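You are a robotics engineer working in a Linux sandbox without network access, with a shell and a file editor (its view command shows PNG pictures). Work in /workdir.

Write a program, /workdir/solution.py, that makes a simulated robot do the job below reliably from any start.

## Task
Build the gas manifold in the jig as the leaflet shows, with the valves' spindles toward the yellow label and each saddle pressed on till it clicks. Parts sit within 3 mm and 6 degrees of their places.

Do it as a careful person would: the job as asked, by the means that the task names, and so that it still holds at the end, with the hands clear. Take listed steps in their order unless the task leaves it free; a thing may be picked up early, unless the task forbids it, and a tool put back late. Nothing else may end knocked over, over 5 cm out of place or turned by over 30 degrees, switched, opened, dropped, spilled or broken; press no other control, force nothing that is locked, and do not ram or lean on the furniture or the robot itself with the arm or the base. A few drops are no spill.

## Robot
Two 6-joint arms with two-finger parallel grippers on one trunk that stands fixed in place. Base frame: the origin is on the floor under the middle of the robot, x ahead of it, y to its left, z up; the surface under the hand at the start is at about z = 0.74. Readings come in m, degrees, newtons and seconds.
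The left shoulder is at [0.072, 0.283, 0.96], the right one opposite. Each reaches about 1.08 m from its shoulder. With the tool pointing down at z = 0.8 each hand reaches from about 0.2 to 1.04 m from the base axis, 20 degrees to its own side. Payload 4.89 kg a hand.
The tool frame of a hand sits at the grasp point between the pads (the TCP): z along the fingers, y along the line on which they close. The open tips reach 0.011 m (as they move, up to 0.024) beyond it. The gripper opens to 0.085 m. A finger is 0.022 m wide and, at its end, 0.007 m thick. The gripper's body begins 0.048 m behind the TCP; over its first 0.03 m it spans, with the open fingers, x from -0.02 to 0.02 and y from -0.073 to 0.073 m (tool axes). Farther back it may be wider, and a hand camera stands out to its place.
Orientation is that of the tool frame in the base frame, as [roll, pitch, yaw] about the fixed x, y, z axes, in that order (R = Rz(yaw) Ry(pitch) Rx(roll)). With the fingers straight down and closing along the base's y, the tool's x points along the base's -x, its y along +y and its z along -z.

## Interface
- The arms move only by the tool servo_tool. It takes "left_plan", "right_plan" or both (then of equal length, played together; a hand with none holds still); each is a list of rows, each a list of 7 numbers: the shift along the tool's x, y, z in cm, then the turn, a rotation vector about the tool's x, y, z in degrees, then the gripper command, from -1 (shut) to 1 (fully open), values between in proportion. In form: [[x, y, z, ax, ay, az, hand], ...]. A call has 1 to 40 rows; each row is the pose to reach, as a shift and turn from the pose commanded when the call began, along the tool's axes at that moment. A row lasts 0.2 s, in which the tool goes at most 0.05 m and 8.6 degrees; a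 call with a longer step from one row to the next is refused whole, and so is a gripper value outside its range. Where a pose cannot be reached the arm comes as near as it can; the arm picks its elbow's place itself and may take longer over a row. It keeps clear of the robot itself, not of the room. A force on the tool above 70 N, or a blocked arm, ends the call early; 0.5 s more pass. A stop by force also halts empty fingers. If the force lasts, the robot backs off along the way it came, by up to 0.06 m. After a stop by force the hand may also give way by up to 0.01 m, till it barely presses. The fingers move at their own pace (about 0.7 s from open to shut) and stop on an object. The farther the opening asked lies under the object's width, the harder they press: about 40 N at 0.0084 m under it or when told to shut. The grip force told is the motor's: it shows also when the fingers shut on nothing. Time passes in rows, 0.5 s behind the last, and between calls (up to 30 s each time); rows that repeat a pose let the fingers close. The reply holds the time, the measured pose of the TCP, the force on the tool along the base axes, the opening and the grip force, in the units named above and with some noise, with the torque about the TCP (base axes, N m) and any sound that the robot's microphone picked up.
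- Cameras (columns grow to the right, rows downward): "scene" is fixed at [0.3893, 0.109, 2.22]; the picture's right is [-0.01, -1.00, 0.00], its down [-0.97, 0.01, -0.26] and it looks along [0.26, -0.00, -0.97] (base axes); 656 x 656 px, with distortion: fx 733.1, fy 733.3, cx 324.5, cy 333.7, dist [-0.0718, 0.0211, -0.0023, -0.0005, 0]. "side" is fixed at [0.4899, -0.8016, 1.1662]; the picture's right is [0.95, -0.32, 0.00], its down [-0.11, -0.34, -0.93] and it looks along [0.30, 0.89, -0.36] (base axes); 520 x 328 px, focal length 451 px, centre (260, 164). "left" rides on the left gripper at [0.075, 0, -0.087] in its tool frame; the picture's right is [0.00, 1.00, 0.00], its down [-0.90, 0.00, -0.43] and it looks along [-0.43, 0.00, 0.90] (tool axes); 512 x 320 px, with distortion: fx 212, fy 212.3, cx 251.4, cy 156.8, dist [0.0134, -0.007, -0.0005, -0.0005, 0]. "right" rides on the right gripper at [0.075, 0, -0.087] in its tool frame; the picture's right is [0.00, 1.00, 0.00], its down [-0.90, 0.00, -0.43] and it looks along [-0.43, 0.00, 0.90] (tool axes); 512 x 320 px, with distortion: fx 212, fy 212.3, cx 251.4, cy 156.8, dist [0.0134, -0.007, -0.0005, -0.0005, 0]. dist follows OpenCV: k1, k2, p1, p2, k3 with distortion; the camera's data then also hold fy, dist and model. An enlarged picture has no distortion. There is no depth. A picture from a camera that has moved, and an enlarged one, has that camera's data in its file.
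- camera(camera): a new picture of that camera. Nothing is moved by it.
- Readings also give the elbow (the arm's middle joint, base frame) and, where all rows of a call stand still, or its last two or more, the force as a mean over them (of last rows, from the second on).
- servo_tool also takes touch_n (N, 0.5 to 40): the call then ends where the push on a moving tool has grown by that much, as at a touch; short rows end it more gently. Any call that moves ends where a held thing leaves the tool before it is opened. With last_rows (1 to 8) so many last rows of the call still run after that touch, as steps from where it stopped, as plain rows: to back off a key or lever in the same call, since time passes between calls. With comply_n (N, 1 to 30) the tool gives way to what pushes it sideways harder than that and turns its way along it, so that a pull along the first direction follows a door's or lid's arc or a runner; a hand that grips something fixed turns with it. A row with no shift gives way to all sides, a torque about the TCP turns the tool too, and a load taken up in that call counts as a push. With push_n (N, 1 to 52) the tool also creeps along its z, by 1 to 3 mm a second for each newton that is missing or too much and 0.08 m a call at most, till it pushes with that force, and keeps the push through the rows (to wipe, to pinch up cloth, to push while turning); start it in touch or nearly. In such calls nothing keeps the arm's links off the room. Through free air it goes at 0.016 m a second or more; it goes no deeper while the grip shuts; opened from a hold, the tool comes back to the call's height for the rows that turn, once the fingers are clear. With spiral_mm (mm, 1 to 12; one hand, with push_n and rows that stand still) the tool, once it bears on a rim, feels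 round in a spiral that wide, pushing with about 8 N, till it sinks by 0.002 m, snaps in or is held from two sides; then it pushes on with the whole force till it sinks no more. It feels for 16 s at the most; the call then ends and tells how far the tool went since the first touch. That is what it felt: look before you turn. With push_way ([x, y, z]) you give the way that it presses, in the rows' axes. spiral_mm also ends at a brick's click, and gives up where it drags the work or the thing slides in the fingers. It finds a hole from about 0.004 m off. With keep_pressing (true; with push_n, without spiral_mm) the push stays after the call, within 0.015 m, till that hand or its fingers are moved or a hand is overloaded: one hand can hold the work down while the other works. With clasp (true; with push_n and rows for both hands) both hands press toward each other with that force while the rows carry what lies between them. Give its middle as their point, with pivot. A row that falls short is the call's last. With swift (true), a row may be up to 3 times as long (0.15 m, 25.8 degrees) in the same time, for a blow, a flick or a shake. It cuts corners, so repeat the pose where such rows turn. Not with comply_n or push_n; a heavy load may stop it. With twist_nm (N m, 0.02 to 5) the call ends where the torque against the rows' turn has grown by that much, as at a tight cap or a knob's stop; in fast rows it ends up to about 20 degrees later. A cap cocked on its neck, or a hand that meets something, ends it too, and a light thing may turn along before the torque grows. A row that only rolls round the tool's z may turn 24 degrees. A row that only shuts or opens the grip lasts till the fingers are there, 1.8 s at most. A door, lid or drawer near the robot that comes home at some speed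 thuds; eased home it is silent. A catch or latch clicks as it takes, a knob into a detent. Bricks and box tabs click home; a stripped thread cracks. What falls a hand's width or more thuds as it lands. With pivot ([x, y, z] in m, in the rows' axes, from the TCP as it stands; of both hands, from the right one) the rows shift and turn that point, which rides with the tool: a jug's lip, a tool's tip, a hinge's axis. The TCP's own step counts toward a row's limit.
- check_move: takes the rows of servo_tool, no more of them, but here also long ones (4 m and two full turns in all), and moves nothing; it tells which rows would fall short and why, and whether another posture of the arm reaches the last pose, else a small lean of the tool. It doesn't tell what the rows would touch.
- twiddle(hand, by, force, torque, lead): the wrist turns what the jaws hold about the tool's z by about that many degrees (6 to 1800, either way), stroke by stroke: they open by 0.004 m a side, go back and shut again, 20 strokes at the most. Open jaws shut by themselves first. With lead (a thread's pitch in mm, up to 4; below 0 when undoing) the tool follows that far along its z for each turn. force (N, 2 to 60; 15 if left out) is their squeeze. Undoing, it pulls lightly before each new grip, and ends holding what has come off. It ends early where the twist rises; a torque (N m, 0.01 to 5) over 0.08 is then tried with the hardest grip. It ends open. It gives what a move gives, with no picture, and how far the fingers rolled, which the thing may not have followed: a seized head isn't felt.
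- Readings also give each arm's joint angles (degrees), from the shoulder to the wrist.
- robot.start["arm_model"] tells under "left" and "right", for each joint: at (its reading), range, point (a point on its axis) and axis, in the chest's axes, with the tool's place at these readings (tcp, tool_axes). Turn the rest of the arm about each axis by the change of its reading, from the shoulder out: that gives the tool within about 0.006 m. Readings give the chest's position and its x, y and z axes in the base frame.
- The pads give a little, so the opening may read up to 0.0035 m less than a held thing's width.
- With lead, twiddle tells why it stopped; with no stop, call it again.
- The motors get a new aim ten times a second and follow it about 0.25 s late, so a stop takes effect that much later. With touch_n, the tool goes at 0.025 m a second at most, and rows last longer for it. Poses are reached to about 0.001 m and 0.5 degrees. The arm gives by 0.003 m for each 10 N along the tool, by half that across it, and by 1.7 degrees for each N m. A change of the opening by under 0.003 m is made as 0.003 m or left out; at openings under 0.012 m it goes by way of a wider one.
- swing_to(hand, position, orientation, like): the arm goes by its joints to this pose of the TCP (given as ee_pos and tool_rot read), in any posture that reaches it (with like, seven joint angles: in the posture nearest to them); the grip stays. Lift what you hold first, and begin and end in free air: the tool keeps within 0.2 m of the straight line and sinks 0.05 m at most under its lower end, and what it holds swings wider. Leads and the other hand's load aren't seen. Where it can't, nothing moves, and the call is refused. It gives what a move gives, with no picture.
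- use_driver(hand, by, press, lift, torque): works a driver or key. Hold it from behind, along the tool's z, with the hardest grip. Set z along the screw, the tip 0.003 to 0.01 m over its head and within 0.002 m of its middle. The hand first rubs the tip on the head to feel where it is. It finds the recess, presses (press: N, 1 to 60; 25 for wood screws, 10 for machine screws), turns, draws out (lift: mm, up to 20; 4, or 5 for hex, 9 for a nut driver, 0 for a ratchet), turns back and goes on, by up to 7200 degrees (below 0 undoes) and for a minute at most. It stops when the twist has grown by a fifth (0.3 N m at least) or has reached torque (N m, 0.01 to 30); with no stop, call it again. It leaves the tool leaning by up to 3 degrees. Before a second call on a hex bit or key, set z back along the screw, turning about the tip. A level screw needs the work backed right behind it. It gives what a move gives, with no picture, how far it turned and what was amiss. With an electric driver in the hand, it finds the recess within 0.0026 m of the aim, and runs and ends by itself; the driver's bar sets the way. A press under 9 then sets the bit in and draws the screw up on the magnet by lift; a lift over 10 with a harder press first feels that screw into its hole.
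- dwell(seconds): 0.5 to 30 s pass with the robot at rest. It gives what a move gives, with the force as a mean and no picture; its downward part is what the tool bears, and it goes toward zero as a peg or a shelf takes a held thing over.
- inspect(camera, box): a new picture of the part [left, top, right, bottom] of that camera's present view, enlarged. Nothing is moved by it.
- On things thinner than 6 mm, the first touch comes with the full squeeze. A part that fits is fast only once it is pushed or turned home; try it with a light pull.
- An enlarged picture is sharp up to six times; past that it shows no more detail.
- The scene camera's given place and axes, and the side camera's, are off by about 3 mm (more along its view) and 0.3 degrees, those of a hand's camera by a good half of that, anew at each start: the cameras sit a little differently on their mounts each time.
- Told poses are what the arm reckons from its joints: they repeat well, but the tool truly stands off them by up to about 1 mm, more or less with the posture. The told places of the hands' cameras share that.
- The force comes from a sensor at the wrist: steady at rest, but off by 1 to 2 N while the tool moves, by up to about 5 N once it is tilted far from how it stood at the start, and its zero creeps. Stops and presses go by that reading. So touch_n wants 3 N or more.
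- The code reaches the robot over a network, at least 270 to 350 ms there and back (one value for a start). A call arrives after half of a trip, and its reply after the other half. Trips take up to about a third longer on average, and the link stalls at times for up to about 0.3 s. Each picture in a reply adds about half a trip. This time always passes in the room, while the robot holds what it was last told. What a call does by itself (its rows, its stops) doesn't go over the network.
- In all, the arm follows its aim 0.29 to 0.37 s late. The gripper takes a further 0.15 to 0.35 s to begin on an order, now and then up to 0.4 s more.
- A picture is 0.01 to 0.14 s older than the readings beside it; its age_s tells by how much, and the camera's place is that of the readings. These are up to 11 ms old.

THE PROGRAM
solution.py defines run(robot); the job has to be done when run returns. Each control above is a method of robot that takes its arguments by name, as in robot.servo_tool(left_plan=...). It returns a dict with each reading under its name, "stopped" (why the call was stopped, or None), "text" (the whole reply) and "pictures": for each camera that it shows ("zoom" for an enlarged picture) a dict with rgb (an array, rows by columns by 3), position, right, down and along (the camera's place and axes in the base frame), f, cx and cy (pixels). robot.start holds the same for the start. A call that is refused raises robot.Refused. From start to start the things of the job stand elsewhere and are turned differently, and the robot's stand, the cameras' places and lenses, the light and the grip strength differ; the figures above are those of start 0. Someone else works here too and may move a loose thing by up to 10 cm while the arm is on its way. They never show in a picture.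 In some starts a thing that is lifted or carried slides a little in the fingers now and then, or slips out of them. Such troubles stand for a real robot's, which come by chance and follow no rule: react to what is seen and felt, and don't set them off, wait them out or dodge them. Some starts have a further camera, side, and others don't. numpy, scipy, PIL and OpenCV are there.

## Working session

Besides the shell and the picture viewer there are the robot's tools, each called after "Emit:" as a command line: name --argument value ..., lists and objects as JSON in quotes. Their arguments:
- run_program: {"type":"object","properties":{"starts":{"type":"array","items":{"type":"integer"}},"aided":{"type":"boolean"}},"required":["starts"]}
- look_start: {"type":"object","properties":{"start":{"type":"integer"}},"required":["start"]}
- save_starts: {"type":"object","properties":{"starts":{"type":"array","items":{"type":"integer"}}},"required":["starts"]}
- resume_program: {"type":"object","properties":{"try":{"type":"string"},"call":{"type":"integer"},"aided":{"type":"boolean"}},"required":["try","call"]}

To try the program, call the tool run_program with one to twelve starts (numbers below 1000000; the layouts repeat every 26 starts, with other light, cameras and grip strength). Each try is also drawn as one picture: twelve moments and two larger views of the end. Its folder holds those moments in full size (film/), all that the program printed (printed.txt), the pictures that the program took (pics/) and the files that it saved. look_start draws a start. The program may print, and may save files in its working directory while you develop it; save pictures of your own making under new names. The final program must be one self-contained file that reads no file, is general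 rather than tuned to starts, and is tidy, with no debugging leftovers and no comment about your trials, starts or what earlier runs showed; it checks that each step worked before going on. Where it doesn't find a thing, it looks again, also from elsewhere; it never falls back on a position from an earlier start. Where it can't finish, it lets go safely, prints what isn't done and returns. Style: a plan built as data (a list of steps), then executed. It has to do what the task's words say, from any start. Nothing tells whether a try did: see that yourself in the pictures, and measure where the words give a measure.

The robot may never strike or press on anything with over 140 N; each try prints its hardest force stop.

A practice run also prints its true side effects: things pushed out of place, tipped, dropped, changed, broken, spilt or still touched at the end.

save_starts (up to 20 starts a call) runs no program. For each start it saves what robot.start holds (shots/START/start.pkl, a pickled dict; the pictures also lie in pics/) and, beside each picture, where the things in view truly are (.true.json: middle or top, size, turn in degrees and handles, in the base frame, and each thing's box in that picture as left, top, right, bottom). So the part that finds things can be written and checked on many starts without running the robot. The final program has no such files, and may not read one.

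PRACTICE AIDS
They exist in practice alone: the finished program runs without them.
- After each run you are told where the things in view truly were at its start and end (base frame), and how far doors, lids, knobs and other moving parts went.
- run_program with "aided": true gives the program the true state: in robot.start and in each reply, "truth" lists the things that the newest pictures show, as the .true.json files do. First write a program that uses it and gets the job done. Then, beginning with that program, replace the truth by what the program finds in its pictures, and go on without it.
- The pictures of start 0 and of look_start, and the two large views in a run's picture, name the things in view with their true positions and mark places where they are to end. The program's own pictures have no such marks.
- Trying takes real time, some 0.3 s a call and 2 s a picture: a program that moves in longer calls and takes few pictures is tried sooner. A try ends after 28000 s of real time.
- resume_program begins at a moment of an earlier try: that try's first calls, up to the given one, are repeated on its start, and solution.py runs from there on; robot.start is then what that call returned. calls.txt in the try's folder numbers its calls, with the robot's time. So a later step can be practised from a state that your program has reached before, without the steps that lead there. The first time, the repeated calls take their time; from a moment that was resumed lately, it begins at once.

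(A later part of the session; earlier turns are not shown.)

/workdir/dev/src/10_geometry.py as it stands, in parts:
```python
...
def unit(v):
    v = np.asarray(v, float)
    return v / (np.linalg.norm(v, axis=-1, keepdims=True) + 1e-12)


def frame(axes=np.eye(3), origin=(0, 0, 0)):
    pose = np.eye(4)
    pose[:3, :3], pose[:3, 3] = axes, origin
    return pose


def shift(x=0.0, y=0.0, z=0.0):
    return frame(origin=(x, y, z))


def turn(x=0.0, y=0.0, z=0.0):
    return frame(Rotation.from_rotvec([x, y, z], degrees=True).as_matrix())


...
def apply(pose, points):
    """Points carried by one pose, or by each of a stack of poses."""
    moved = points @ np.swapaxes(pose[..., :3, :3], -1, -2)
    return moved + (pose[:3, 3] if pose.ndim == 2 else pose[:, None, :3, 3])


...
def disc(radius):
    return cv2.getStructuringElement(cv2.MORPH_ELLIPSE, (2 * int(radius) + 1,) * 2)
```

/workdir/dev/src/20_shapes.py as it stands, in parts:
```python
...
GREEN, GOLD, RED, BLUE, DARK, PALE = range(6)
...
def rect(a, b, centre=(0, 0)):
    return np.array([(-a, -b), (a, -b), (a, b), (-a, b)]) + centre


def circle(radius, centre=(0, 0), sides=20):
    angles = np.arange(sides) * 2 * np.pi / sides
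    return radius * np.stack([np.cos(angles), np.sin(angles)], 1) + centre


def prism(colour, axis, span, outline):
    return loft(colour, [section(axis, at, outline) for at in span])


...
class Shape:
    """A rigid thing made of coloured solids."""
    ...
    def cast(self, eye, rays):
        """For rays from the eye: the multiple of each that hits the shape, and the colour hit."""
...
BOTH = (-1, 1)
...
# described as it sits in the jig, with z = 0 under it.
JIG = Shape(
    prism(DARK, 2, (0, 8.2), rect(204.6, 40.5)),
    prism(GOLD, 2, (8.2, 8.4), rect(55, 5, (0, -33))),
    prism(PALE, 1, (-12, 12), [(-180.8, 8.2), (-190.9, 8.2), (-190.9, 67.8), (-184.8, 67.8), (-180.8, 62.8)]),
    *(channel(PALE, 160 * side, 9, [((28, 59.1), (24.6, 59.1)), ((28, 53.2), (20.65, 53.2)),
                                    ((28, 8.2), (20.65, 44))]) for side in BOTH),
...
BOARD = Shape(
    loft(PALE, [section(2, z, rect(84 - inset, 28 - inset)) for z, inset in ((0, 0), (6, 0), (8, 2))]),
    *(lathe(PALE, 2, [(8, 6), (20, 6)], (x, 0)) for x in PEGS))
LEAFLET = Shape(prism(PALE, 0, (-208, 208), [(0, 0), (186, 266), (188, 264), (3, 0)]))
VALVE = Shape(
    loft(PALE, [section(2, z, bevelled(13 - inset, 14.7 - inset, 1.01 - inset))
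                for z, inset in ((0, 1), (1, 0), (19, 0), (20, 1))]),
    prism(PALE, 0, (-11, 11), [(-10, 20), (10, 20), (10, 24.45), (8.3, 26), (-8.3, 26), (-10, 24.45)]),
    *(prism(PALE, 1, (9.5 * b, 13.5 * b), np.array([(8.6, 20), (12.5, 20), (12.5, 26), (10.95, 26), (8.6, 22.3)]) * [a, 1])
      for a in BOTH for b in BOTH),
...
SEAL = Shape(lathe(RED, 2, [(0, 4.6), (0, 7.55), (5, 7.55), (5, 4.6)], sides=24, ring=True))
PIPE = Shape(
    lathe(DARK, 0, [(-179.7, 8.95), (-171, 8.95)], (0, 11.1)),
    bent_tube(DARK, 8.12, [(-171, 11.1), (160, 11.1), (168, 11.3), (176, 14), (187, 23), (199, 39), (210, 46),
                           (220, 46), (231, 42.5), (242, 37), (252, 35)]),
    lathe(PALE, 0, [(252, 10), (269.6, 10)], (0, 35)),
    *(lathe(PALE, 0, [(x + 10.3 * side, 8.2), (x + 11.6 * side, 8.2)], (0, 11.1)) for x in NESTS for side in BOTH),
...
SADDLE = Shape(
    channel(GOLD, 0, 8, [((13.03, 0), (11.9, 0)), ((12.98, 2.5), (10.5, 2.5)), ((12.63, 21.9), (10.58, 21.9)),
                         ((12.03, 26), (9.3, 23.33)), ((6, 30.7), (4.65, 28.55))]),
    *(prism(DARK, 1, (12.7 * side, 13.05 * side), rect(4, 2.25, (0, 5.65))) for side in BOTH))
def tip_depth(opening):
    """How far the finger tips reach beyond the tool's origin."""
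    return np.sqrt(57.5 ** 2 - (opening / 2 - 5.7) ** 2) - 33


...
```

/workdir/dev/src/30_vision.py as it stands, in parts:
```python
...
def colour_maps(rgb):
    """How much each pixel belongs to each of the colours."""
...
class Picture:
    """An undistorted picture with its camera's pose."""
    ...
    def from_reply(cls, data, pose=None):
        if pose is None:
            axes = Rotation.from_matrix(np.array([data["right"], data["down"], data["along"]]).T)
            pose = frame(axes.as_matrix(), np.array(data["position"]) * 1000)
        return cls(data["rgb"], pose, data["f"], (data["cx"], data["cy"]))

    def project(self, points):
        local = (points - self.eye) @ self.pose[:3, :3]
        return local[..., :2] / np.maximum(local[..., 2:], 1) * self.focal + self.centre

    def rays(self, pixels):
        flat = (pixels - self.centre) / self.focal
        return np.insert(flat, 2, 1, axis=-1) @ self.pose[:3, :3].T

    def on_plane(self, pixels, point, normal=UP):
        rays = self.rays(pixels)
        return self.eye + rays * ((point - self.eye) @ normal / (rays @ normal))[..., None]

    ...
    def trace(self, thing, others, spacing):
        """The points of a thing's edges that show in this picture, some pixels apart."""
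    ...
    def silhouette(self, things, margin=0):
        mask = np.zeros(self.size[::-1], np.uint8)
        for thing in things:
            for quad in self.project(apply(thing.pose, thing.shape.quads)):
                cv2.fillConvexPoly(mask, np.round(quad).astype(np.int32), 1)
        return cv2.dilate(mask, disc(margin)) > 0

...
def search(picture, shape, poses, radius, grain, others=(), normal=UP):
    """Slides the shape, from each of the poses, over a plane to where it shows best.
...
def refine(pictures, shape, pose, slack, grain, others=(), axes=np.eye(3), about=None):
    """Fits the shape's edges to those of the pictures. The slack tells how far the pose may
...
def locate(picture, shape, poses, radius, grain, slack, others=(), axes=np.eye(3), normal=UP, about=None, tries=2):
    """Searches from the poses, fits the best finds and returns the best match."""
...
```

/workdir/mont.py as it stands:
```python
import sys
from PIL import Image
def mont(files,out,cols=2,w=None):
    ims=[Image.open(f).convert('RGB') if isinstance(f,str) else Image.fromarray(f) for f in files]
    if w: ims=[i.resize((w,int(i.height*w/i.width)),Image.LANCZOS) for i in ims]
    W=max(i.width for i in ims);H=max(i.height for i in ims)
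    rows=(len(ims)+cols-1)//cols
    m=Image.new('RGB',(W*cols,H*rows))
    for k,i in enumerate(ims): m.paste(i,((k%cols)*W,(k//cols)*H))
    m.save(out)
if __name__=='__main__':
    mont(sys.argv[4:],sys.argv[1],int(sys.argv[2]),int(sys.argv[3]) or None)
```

```bash
cd /workdir/dev/src; sed -i 's/^LEAFLET = .*/LEAFLET = Shape(prism(PALE, 0, (-208, 208), [(0, 0), (186, 266), (188, 264), (3, 0)]),\n                prism(PALE, 2, (0, 2), rect(208, 95, (0, 98))))/' 20_shapes.py
cat > 40_kinds.py <<'EOF'
# ---------------------------------------------------------------- kinds of things

Hold = namedtuple("Hold", "axis centre width cover cost")
Grips = namedtuple("Grips", "poses widths costs")


def rest_poses(shape, balance, twins):
    """The ways a shape can lie on the bench, steadiest first, each with the angle at which it tips."""
    rests = []
    for plane in np.unique(ConvexHull(shape.corners).equations.round(4), axis=0):
        lying = frame(Rotation.align_vectors([UP], [-plane[:3]])[0].as_matrix())
        lying = shift(*-apply(lying, shape.middle)[:2], -plane[3]) @ lying
        corners, centre = apply(lying, shape.corners), apply(lying, balance)
        foot = cv2.convexHull(corners[corners[:, 2] < 0.1, :2].astype(np.float32))
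        margin = cv2.pointPolygonTest(foot, centre[:2].tolist(), True)
        rests.append((np.degrees(np.arctan2(margin, centre[2])), lying))
    kept = []
    for tipping, lying in sorted(rests, key=lambda rest: -rest[0]):
        if tipping > 5 and all((lying @ twin)[2, :3] @ other[2, :3] < 0.985 for twin in twins for _, other in kept):
            kept.append((tipping, lying))
    return kept


def make_grips(shape, hold):
    """Tool poses, in the part's frame, whose pads meet the hold's two faces and nothing else."""
    skin = shape.skin(0.8) - hold.centre
    axis = unit(hold.axis)
    across = skin @ axis
    flat = skin - np.outer(across, axis)
    near = np.linalg.norm(flat, axis=1) < 14
    faces = [flat[near & (abs(across * side - hold.width / 2) < 0.35)] for side in BOTH]
    proud = abs(across) > hold.width / 2 + 0.8
    jutting = flat[proud & (np.linalg.norm(flat, axis=1) < 70)][::2]
    first = unit(np.cross(axis, UP if abs(axis[2]) < 0.9 else [1, 0, 0]))
    for angle in np.radians(np.arange(0, 360, 15)):
        z = np.cos(angle) * first + np.sin(angle) * np.cross(axis, first)
        x = np.cross(axis, z)
        for aside in (-8, -4, 0, 4, 8):
            full = 0
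            for depth in np.arange(-4.5, 14, 1.5):
                if ((abs(jutting @ x - aside) < 12) & (jutting @ z < depth + 1)).any() or full > 2:
                    break
                cover = min(((abs(face @ x - aside) < 10) & (face @ z < depth - 1)).mean() for face in faces)
                full += cover > 0.99
                if cover >= hold.cover:
                    origin = hold.centre + aside * x + (depth - tip_depth(hold.width)) * z
                    cost = hold.cost + 2 * (1 - cover) + abs(aside) / 16 - 0.1 * full
                    for side in BOTH:
                        yield frame(np.stack([side * x, side * axis, z], 1), origin), hold.width, cost


class Kind:
    """What is known of one kind of thing.

    grain: the size of detail by which it is recognised. yaw_step: how finely its turn is searched.
    twins: turns that leave it the same. holds: pairs of faces to grip it by.
    squeeze: how far under its width the fingers are sent.
    """

    def __init__(self, name, shape, colour, grain, yaw_step, usual=np.eye(4), twins=(np.eye(4),),
                 balance=None, holds=(), squeeze=10):
        self.name, self.shape, self.colour, self.grain, self.yaw_step = name, shape, colour, grain, yaw_step
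        self.twins, self.holds, self.squeeze = twins, holds, squeeze
        corners = apply(usual, shape.corners)
        self.usual = shift(*-apply(usual, shape.middle)[:2], -corners[:, 2].min()) @ usual
        self.rests = rest_poses(shape, np.array(balance, float), twins) if holds else []

    @lru_cache(None)
    def grips(self):
        found = [grip for hold in self.holds for grip in make_grips(self.shape, hold)]
        return Grips(*(np.array(field) for field in zip(*found)))


def level(angle):
    return np.cos(np.radians(angle)), np.sin(np.radians(angle)), 0


JIG_KIND = Kind("jig", JIG, BLUE, 2.5, 3)
BOARD_KIND = Kind("seal board", BOARD, PALE, 2.0, 5)
LEAFLET_KIND = Kind("leaflet", LEAFLET, PALE, 6.0, 4)
VALVE_KIND = Kind(
    "valve", VALVE, GOLD, 1.0, 7.5, balance=(0, -1.5, 12),
    holds=[Hold((1, 0, 0), (0, 0, 13), 26, 0.25, 0),
           Hold((0, 1, 0), (0, -11.05, 14), 69.3, 0.7, 3),
           *(Hold(level(angle), (0, 0, 30), 8.06, 0.55, 6) for angle in range(0, 180, 18))])
SEAL_KIND = Kind(
    "seal", SEAL, RED, 0.7, 360, twins=[turn(z=angle) for angle in range(0, 360, 15)], balance=(0, 0, 2.5),
    holds=[Hold((0, 1, 0), (0, 0, 2.5), 15.1, 0.4, 0)], squeeze=1.6)
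PIPE_KIND = Kind(
    "pipe", PIPE, DARK, 2.0, 2, balance=(55, 0, 14),
    holds=[Hold((0, np.cos(roll), np.sin(roll)), (x, 0, 11.1), 16.24, 0.6, abs(x - 60) / 15 + 4 * abs(roll))
           for x in (0, 60, 75) for roll in np.radians([0, -36, 36, -54, 54])])
SADDLE_KIND = Kind(
    "saddle", SADDLE, GOLD, 0.9, 10, usual=turn(y=90), twins=[np.eye(4), turn(z=180)], balance=(0, 0, 17.5),
    holds=[Hold((0, 1, 0), (0, 0, 16), 25.6, 0.13, 0),
           Hold((1, 0, 0), (0, 0, 19), 16, 0.4, 4),
           *(Hold((0, 0.615 * side, 0.789), (0, -2 * side, 14.17), 35.9, 0.3, 5) for side in BOTH)])


class Thing:
    def __init__(self, kind, pose):
        self.kind, self.shape, self.pose = kind, kind.shape, pose
        self.built = False
        self.seen_close = False

    @property
    def middle(self):
        return apply(self.pose, self.shape.middle)


EOF
cat > 50_bench.py <<'EOF'
# ---------------------------------------------------------------- the bench

TOP_GRAIN = 0.8
FOUND = 0.42
LYING = (10, 10, 0.3, 0.3, 0.3, 10)
GRID = (BENCH_AREA[1] - BENCH_AREA[0]).astype(int)


def top_view(tiles, masks=None):
    """Pictures from one place, joined into one that looks straight down; and where it has content."""
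    eye = tiles[0].eye
    size = (GRID[::-1] / TOP_GRAIN).astype(int)
    view = Picture(np.zeros((*size[::-1], 3)), frame([[0, -1, 0], [-1, 0, 0], [0, 0, -1]], eye),
                   (eye[2] - BENCH_Z) / TOP_GRAIN, (BENCH_AREA[1] - eye[:2])[::-1] / TOP_GRAIN)
    weights = np.zeros(size[::-1], np.float32)
    for tile, mask in zip(tiles, masks or [False] * len(tiles)):
        quad = np.float32([(0.4, 0.4), (0.6, 0.4), (0.6, 0.6), (0.4, 0.6)] * tile.size)
        warp = cv2.getPerspectiveTransform(quad, np.float32(view.project(eye + tile.rays(quad) * 500)))
        content = np.pad(np.ones(tile.size[::-1], np.uint8) & ~np.asarray(mask), 1)
        weight = cv2.warpPerspective(cv2.distanceTransform(content, cv2.DIST_L2, 3)[1:-1, 1:-1] ** 2, warp, size)
        view.rgb += weight[..., None] * cv2.warpPerspective(tile.rgb, warp, size, borderMode=cv2.BORDER_REPLICATE)
        weights += weight
    view.rgb /= np.maximum(weights, 1e-3)[..., None]
    return view, weights > 9


def peaks_of(mask, scale, least):
    """The pixels where a mask is densest, densest first, no two within about twice the scale."""
    shrink = max(1, int(scale / TOP_GRAIN / 4))
    small = cv2.resize(np.float32(mask), None, fx=1 / shrink, fy=1 / shrink, interpolation=cv2.INTER_AREA)
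    sigma = scale / TOP_GRAIN / shrink
    density = cv2.GaussianBlur(small, (0, 0), sigma)
    while density.max() * 2 * np.pi * scale ** 2 > least:
        peak = cv2.minMaxLoc(density)[3]
        yield (np.array(peak) + 0.5) * shrink - 0.5
        cv2.circle(density, peak, int(2.5 * sigma), 0, -1)


def to_grid(mask):
    """A top view's mask as a map over the bench, indexed by x and y in mm."""
    return cv2.resize(np.uint8(mask[::-1, ::-1]), tuple(GRID[::-1]), interpolation=cv2.INTER_NEAREST) > 0


def cells(points):
    index = np.clip((points[..., :2] - BENCH_AREA[0] + 0.5).astype(np.int32), 0, GRID - 1)
    return index[..., 0], index[..., 1]


class Bench:
    """What lies on the bench, as far as it has been seen."""

    def __init__(self):
        self.things = []
        self.top = np.zeros(GRID, bool)
        self.bare = np.zeros(GRID, bool)
        self.clutter = np.zeros(GRID, bool)

    def all(self, *kinds):
        return [thing for thing in self.things if thing.kind in kinds]

    def loose(self, kind):
        return [thing for thing in self.all(kind) if not thing.built]

    @property
    def jig(self):
        return next(iter(self.all(JIG_KIND)), None)

    def near(self, point, distance, but=None):
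        return [thing for thing in self.things if thing is not but
                and np.linalg.norm(thing.middle - point) < distance + thing.shape.radius]

    def forget_loose(self):
        self.things = [thing for thing in self.things if thing.built or thing.kind in (JIG_KIND, LEAFLET_KIND)]
        self.bare[:] = self.clutter[:] = False

    def survey(self, view, content):
        """Adds the things that a top view shows, and notes where the bench is bare or cluttered."""
        if self.jig:
            match = locate(view, JIG, [self.jig.pose], 20, 1.5, LYING, self.near(self.jig.middle, 0, self.jig))
            if match.score > FOUND:
                view = Picture(view.rgb, shift(*(self.jig.pose - match.pose)[:2, 3]) @ view.pose, view.focal, view.centre)
        colours = colour_maps(cv2.GaussianBlur(view.rgb, (0, 0), 0.7)) > 0.5
        green = cv2.morphologyEx(np.uint8(colours[GREEN] & content), cv2.MORPH_OPEN, disc(2))
        top = self.bench_top(green) & content
        odd = top & ~colours[GREEN]
        self.find_large(view, LEAFLET_KIND, odd & colours[PALE], 90, 10000, 50, range(-122, -57, 4))
        odd &= ~view.silhouette(self.all(LEAFLET_KIND), 6)
        self.find_large(view, JIG_KIND, odd & colours[BLUE], 100, 1500, 45)
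        self.find_large(view, BOARD_KIND, odd & colours[PALE] & ~view.silhouette(self.things, 4), 40, 2500, 25)
        self.find_large(view, PIPE_KIND, odd & colours[DARK] & ~view.silhouette(self.things, 4), 120, 1500, 110)
        self.find_small(view, odd, colours)
        unknown = np.uint8(odd & ~view.silhouette(self.things, 6))
        self.top |= to_grid(top)
        self.bare |= to_grid(green > 0)
        self.clutter |= to_grid(cv2.morphologyEx(unknown, cv2.MORPH_OPEN, disc(2)) > 0)
        self.clutter &= ~self.bare

    @staticmethod
    def bench_top(green):
        """The convex region round the large green patches."""
        _, labels, stats, _ = cv2.connectedComponentsWithStats(green)
        large = np.flatnonzero(stats[1:, cv2.CC_STAT_AREA] > 0.05 * green.sum()) + 1
        top = np.zeros_like(green)
        if len(large):
            cv2.fillConvexPoly(top, cv2.convexHull(cv2.findNonZero(np.uint8(np.isin(labels, large)))), 1)
        return cv2.erode(top, disc(4)) > 0

    def match_at(self, view, kind, pixel, radius, rests, yaws=None):
        """The best match of a kind that lies in one of these ways near a pixel."""
        fixtures = self.all(JIG_KIND, BOARD_KIND) if kind.shape.radius < 60 else []
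        ray = view.rays(pixel[None])
        reach = view.cast(fixtures, ray)[0][0]
        floor = BENCH_Z if np.isinf(reach) else view.eye[2] + reach * ray[0, 2]
        poses = []
        for rest in rests:
            place = view.on_plane(pixel, (floor + apply(rest, kind.shape.middle)[2]) * UP)
            poses += [shift(*place[:2], floor) @ turn(z=yaw) @ rest for yaw in yaws or np.arange(0, 360, kind.yaw_step)]
        return locate(view, kind.shape, poses, radius, kind.grain, LYING, tries=3)

    def find_large(self, view, kind, mask, scale, least, radius, yaws=None):
        if self.all(kind):
            return
        for pixel, _ in zip(peaks_of(mask, scale, least), range(3)):
            for rests in ([kind.usual], [rest for _, rest in kind.rests]):
                if rests:
                    score, pose = self.match_at(view, kind, pixel, radius, rests, yaws)
                    LOG(kind.name, score, pose)
                    if score > FOUND:
                        self.things.append(Thing(kind, pose))
                        return

    def find_small(self, view, odd, colours):
        """Explains what is left, patch by patch, as seals, valves or saddles."""
        label = Placed(Shape(LABEL), self.jig.pose) if self.jig else None
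        parts = self.all(VALVE_KIND, SEAL_KIND, PIPE_KIND, SADDLE_KIND)
        vivid = (colours[GOLD] | colours[RED]) & ~view.silhouette(parts + [label] * bool(label), 4)
        left = odd & (vivid | ~view.silhouette(self.things, 4))
        large = cv2.morphologyEx(np.uint8(left), cv2.MORPH_OPEN, disc(28 / TOP_GRAIN))
        left &= cv2.dilate(large, disc(14 / TOP_GRAIN)) == 0
        for kinds, mask, radius in (([SEAL_KIND], colours[RED], 8), ([VALVE_KIND, SADDLE_KIND], ~colours[RED], 18)):
            for pixel in peaks_of(left & mask, 9, 25):
                u, v = np.round(pixel).astype(int)
                if (left & mask)[max(v - 16, 0):v + 17, max(u - 16, 0):u + 17].sum() * TOP_GRAIN ** 2 < 25:
                    continue
                (score, pose), kind = self.best_small(view, kinds, pixel, radius)
                LOG(kind.name, score, pose)
                found = Thing(kind, pose)
                if score > FOUND and all(np.linalg.norm(found.middle - old.middle) > 14 for old in self.all(kind)):
                    self.things.append(found)
                    left &= ~view.silhouette([found], 4)

    def best_small(self, view, kinds, pixel, radius):
        matches = [(self.match_at(view, kind, pixel, radius, [kind.usual]), kind) for kind in kinds]
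        if max(match.score for match, _ in matches) < FOUND + 0.1:
            matches += [(self.match_at(view, kind, pixel, radius, [rest for _, rest in kind.rests]), kind)
                        for kind in kinds]
        return max(matches, key=lambda pair: pair[0].score)


EOF
python3 - <<'EOF'
s=open('20_shapes.py').read()
s=s.replace("JIG = Shape(\n    prism(DARK, 2, (0, 8.2), rect(204.6, 40.5)),\n    prism(GOLD, 2, (8.2, 8.4), rect(55, 5, (0, -33))),","LABEL = prism(GOLD, 2, (8.2, 8.4), rect(55, 5, (0, -33)))\nJIG = Shape(\n    prism(DARK, 2, (0, 8.2), rect(204.6, 40.5)),\n    LABEL,")
open('20_shapes.py','w').write(s)
EOF
cd /workdir; cat > dev/lib.py <<'EOF'
import sys,glob,pickle,json,time
sys.path.insert(0,'/workdir')
from mont import mont
def LOG(*a): pass
exec(compile(''.join(open(f).read() for f in sorted(glob.glob('/workdir/dev/src/*.py'))),'/workdir/dev/all.py','exec'))
open('/workdir/dev/all.py','w').write(''.join(open(f).read() for f in sorted(glob.glob('/workdir/dev/src/*.py'))))
def yaw_of(T): return np.degrees(np.arctan2(T[1,0],T[0,0]))
def draw(pic,things,others=(),im=None,col=(255,0,255)):
    im=np.clip(pic.rgb,0,255).astype(np.uint8) if im is None else im
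    for t in things:
        for u,v in np.round(pic.trace(t,others,3).pixels).astype(int): im[v,u]=col
    return im
EOF
cat > dev/s1.py <<'EOF'
exec(open('/workdir/dev/lib.py').read())
def LOG(n,s,T): print(n[:3],'%.2f'%s,T[:2,3].round(),end='; ')
for k in (VALVE_KIND,SEAL_KIND,PIPE_KIND,SADDLE_KIND): print(k.name,[(round(a),r[2,:3].round(1).tolist()) for a,r in k.rests])
ims=[]
for s in map(int,sys.argv[1:]):
    S=pickle.load(open(f'runs/007_start{s}/shots.pkl','rb')); t=time.time()
    view,content=top_view([Picture.from_reply(p) for p in S if p['name'].startswith('tile')])
    b=Bench(); b.survey(view,content); print('\n',s,round(time.time()-t,1),'s')
    im=draw(view,b.things); im[cv2.resize(np.uint8(b.clutter[::-1,::-1]),im.shape[1::-1])>0]//=np.array([1,3,3],np.uint8); ims.append(im)
mont(ims,'v/a.png',1 if len(ims)<3 else 2,1750 if len(ims)<3 else 1000)
EOF
python3 dev/s1.py 6 1
```

```text
valve [(45, [0.0, 0.0, 1.0]), (28, [1.0, 0.0, 0.0]), (28, [-1.0, 0.0, 0.0])]
seal [(72, [0.0, 0.0, 1.0]), (72, [0.0, 0.0, -1.0]), (7, [0.8, 0.6, -0.0])]
pipe [(54, [0.0, 0.0, 1.0]), (36, [0.0, 1.0, -0.2]), (36, [0.0, -1.0, -0.2])]
saddle [(58, [1.0, 0.0, 0.0]), (25, [0.0, 0.0, 1.0]), (24, [0.0, 0.0, -1.0]), (17, [0.0, 1.0, -0.0]), (13, [0.0, 0.6, -0.8])]
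lea 0.85 [999.   2.]; jig 0.77 [823.   7.]; sea 0.41 [1192. -406.]; sea 0.85 [ 898. -332.]; pip 0.72 [695. 157.]; sea 0.91 [ 858. -284.]; sea 0.90 [ 885. -316.]; sea 0.90 [ 937. -382.]; sea 0.91 [ 911. -349.]; val 0.48 [924. 120.]; val 0.58 [865. 262.]; val 0.50 [932. 407.]; val 0.40 [689. 474.]; sad 0.77 [927. -57.]; sad 0.72 [ 656. -154.]; sad 0.78 [ 642. -223.]; sad 0.80 [1074. -291.]; val 0.40 [689. 474.]; sad 0.45 [1267.  461.]; val 0.39 [689. 474.]; sad 0.33 [1238.  441.]; sad 0.34 [1230.  416.]; val 0.40 [689. 474.]; sad 0.34 [1230.  414.]; val 0.34 [689. 474.]; sad 0.17 [1176.  395.]; sad 0.17 [1175.  394.]; sad 0.17 [1179.  395.]; val 0.17 [1145. -241.]; val 0.15 [1137.  334.]; val 0.26 [1257. -361.]; sad 0.31 [1267.  583.]; sad 0.25 [682. 475.]; sad 0.19 [1133.  314.]; sad 0.17 [693. 497.]; sad 0.23 [1114.  293.]; val 0.17 [1145. -241.]; sad 0.25 [1112.  285.]; sad 0.21 [1105.  268.]; val 0.18 [1096.  255.]; sad 0.17 [1084. -253.]; sad 0.19 [1056.  217.]; 
 6 38.0 s
lea 0.87 [1048.   15.]; jig 0.74 [833.   1.]; sea 0.20 [1238. -445.]; sea 0.29 [1179. -446.]; sea 0.85 [ 934. -308.]; pip 0.72 [726.   1.]; sea 0.86 [ 939. -371.]; sea 0.85 [ 935. -330.]; sea 0.85 [ 930. -288.]; sea 0.87 [ 926. -246.]; val 0.45 [766. 417.]; val 0.43 [945. 223.]; val 0.48 [929. 111.]; val 0.54 [1034.  299.]; sad 0.29 [1247.  340.]; val 0.19 [1242.  328.]; val 0.17 [1240.  320.]; sad 0.18 [1170.  304.]; sad 0.65 [1037. -307.]; sad 0.19 [1175.  288.]; val 0.19 [1148.  294.]; sad 0.70 [ 750. -428.]; sad 0.72 [ 796. -314.]; val 0.19 [1148.  294.]; sad 0.60 [ 772. -383.]; val 0.16 [1134.  285.]; val 0.15 [1085.  280.]; val 0.15 [1083.  230.]; val 0.14 [1049.  258.]; val 0.22 [1261.  333.]; val 0.14 [1040.  205.]; 
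 1 28.5 s
```

View /workdir/v/a.png

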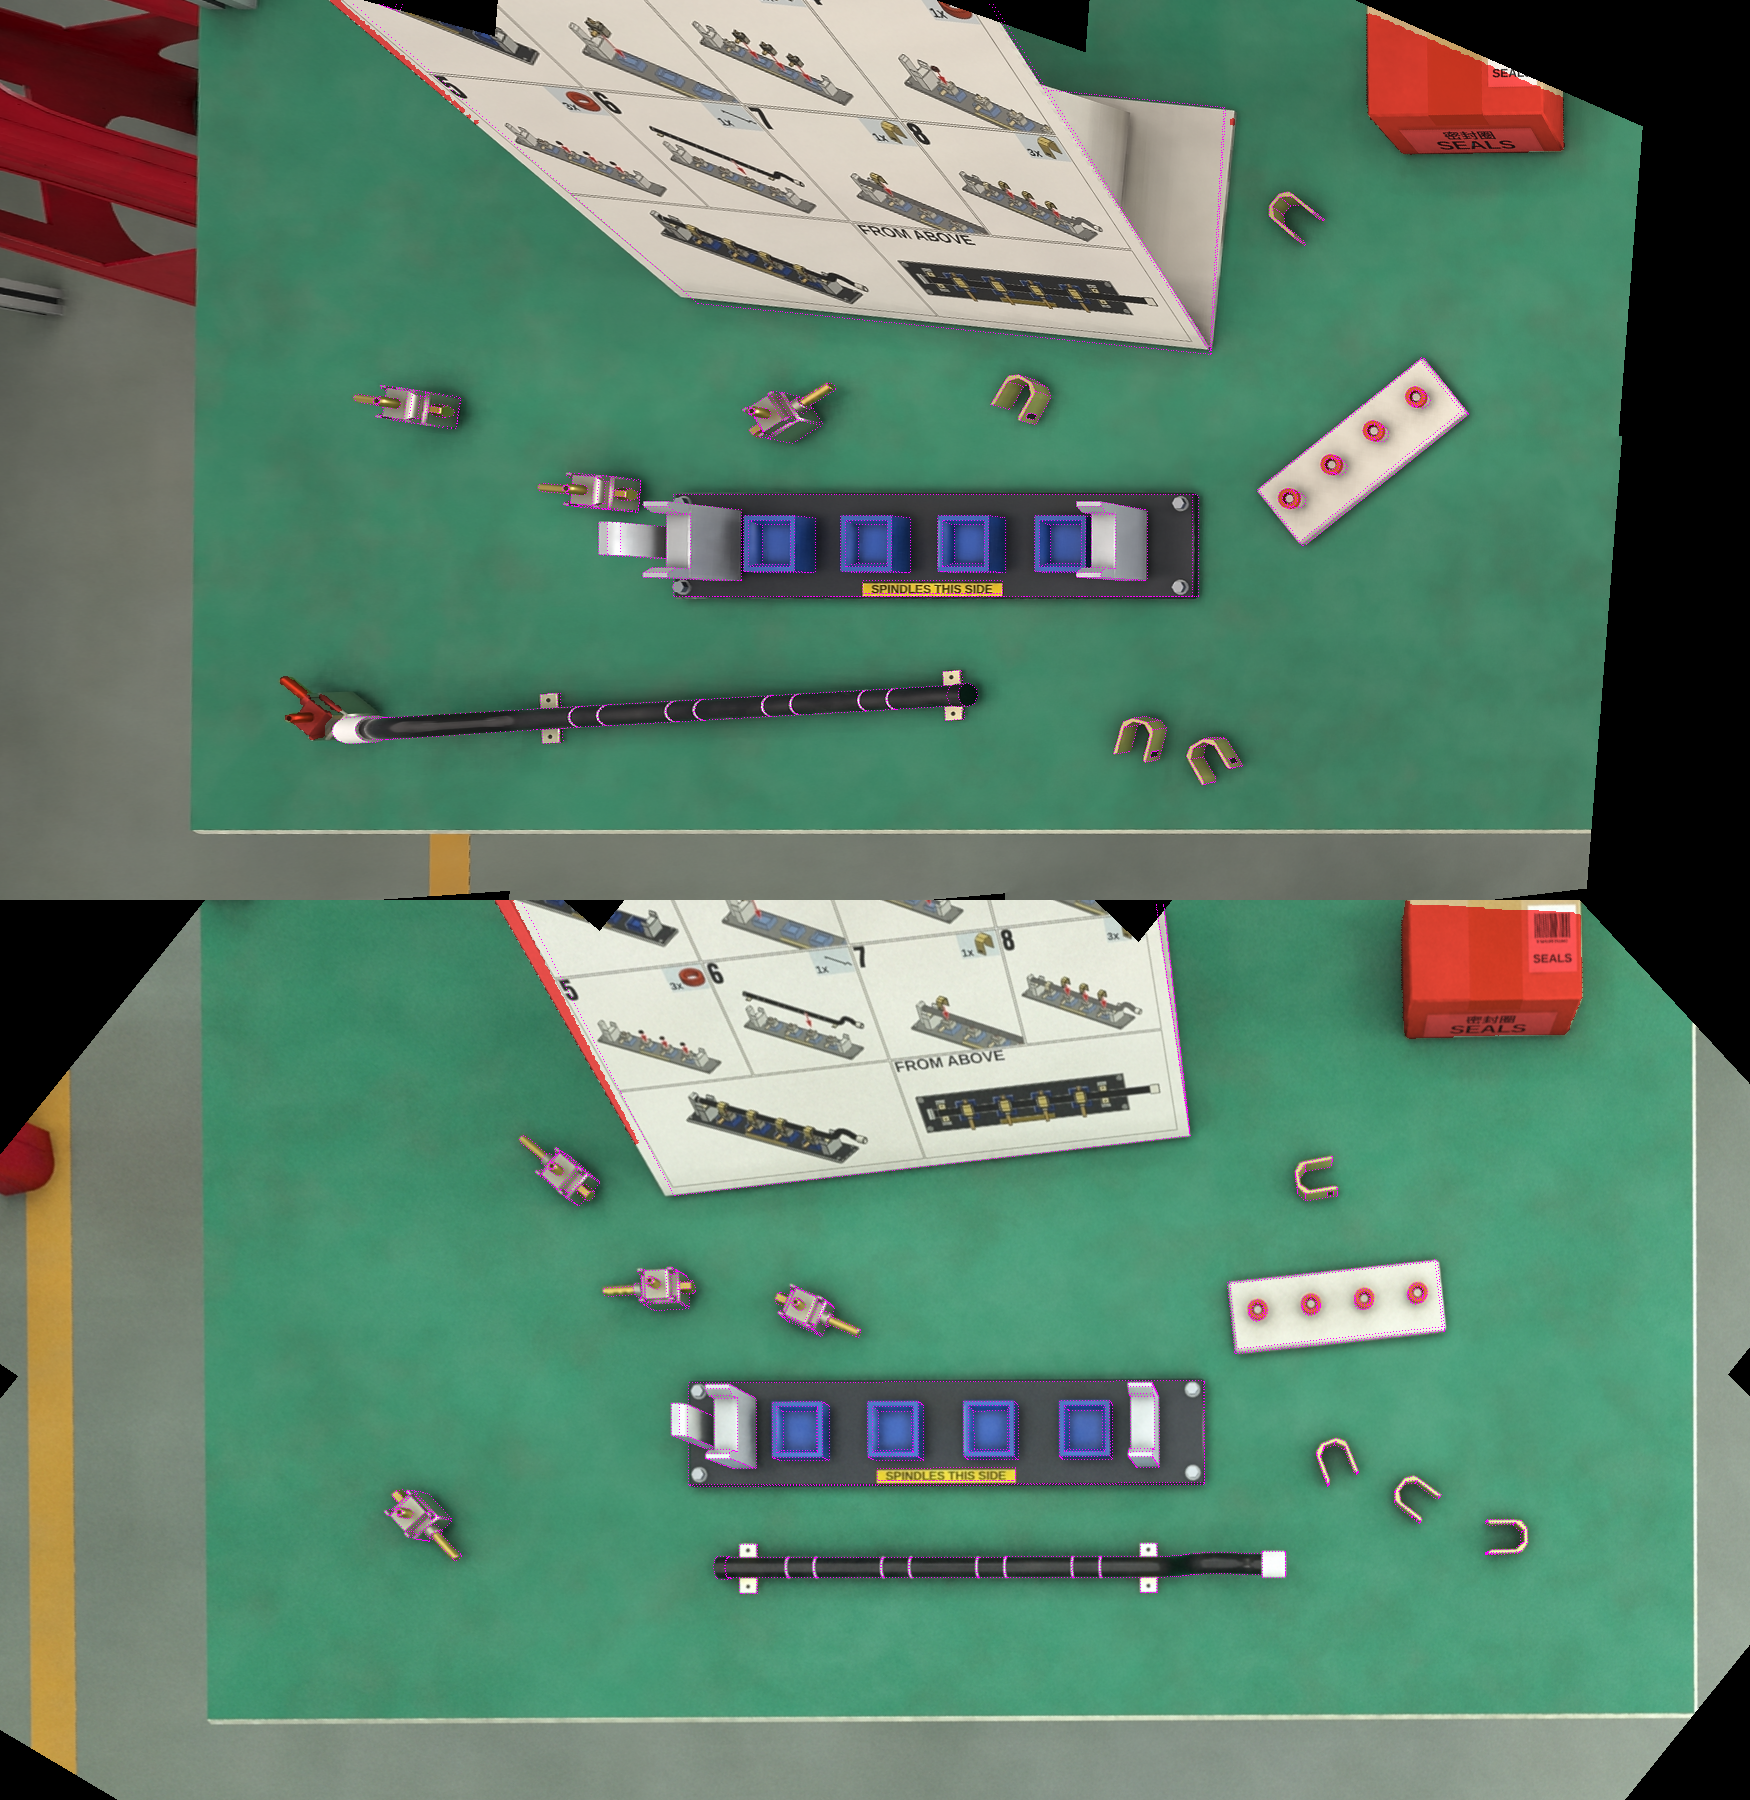

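```bash
cd /workdir; cat > dev/s2.py <<'EOF'
exec(open('/workdir/dev/lib.py').read())
V=[]
for s in (1,6,8,12):
    S=pickle.load(open(f'runs/007_start{s}/shots.pkl','rb'))
    view,content=top_view([Picture.from_reply(p) for p in S if p['name'].startswith('tile')])
    c=colour_maps(view.rgb)>0.5; b=Bench(); top=b.bench_top(np.uint8(c[GREEN]))
    b.find_large(view,LEAFLET_KIND,top&c[PALE],90,10000,50,range(-122,-57,4)); V.append((view,b.things[0].pose))
    b.find_large(view,JIG_KIND,top&c[BLUE],100,1500,45); print(s,b.things[0].pose[:3,3].round(),yaw_of(b.things[0].pose).round(1))
for w in (208,210,212):
  for run in (160,172,186,200):
    sh=Shape(prism(PALE,0,(-w,w),[(0,0),(run,266),(run+2,264),(3,0)]))
    print(w,run,[round(search(v,sh,[refine([v],sh,T,LYING,4)],0,1.0)[0].score,2) for v,T in V])
EOF
python3 dev/s2.py
```

```text
1 [1048.   15.  740.] -83.5
6 [999.   2. 734.] -95.7
8 [1048.   72.  740.] -90.4
12 [1.079e+03 1.000e+00 7.400e+02] -88.2
208 160 [0.66, 0.48, 0.32, 0.48]
208 172 [0.65, 0.33, 0.33, 0.83]
208 186 [0.41, 0.2, 0.25, 0.79]
208 200 [0.39, 0.31, 0.23, 0.34]
210 160 [0.53, 0.48, 0.37, 0.83]
210 172 [0.67, 0.32, 0.34, 0.77]
210 186 [0.65, 0.31, 0.34, 0.65]
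210 200 [0.4, 0.19, 0.23, 0.71]
212 160 [0.45, 0.47, 0.46, 1.0]
212 172 [0.48, 0.31, 0.45, 0.99]
212 186 [0.65, 0.32, 0.36, 0.9]
212 200 [0.75, 0.2, 0.34, 0.84]
```

```bash
cd /workdir; python3 - <<'EOF'
s=open('dev/s2.py').read()
s=s[:s.index('for w in')]+'''
for v,T in V:
  T=shift(*T[:2,3],740)@turn(z=yaw_of(T)); R=[]
  for w in (206,209,212,215,218):
    for run in (120,140,155,170,185,200,220,245,266):
      sh=Shape(prism(PALE,0,(-w,w),[(0,0),(run,266),(run+1,265),(1,0)]))
      P=refine([v],sh,refine([v],sh,T,(10,10,.01,.001,.001,10),6),(10,10,.01,.001,.001,10),2)
      R.append((round(search(v,sh,[P],0,1.0)[0].score,2),w,run))
  print(sorted(R)[::-1][:5])
'''
open('dev/s2.py','w').write(s)
EOF
python3 dev/s2.py
```

```text
1 [1048.   15.  740.] -83.5
6 [999.   2. 734.] -95.7
8 [1048.   72.  740.] -90.4
12 [1.079e+03 1.000e+00 7.400e+02] -88.2
[(0.78, 212, 140), (0.73, 215, 220), (0.72, 215, 266), (0.72, 215, 245), (0.7, 212, 266)]
[(0.65, 209, 155), (0.45, 215, 155), (0.45, 212, 155), (0.41, 218, 155), (0.3, 209, 140)]
[(0.66, 215, 140), (0.61, 215, 155), (0.58, 218, 155), (0.56, 215, 185), (0.55, 218, 220)]
[(0.98, 212, 170), (0.91, 212, 185), (0.86, 209, 120), (0.84, 212, 200), (0.83, 206, 155)]
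```

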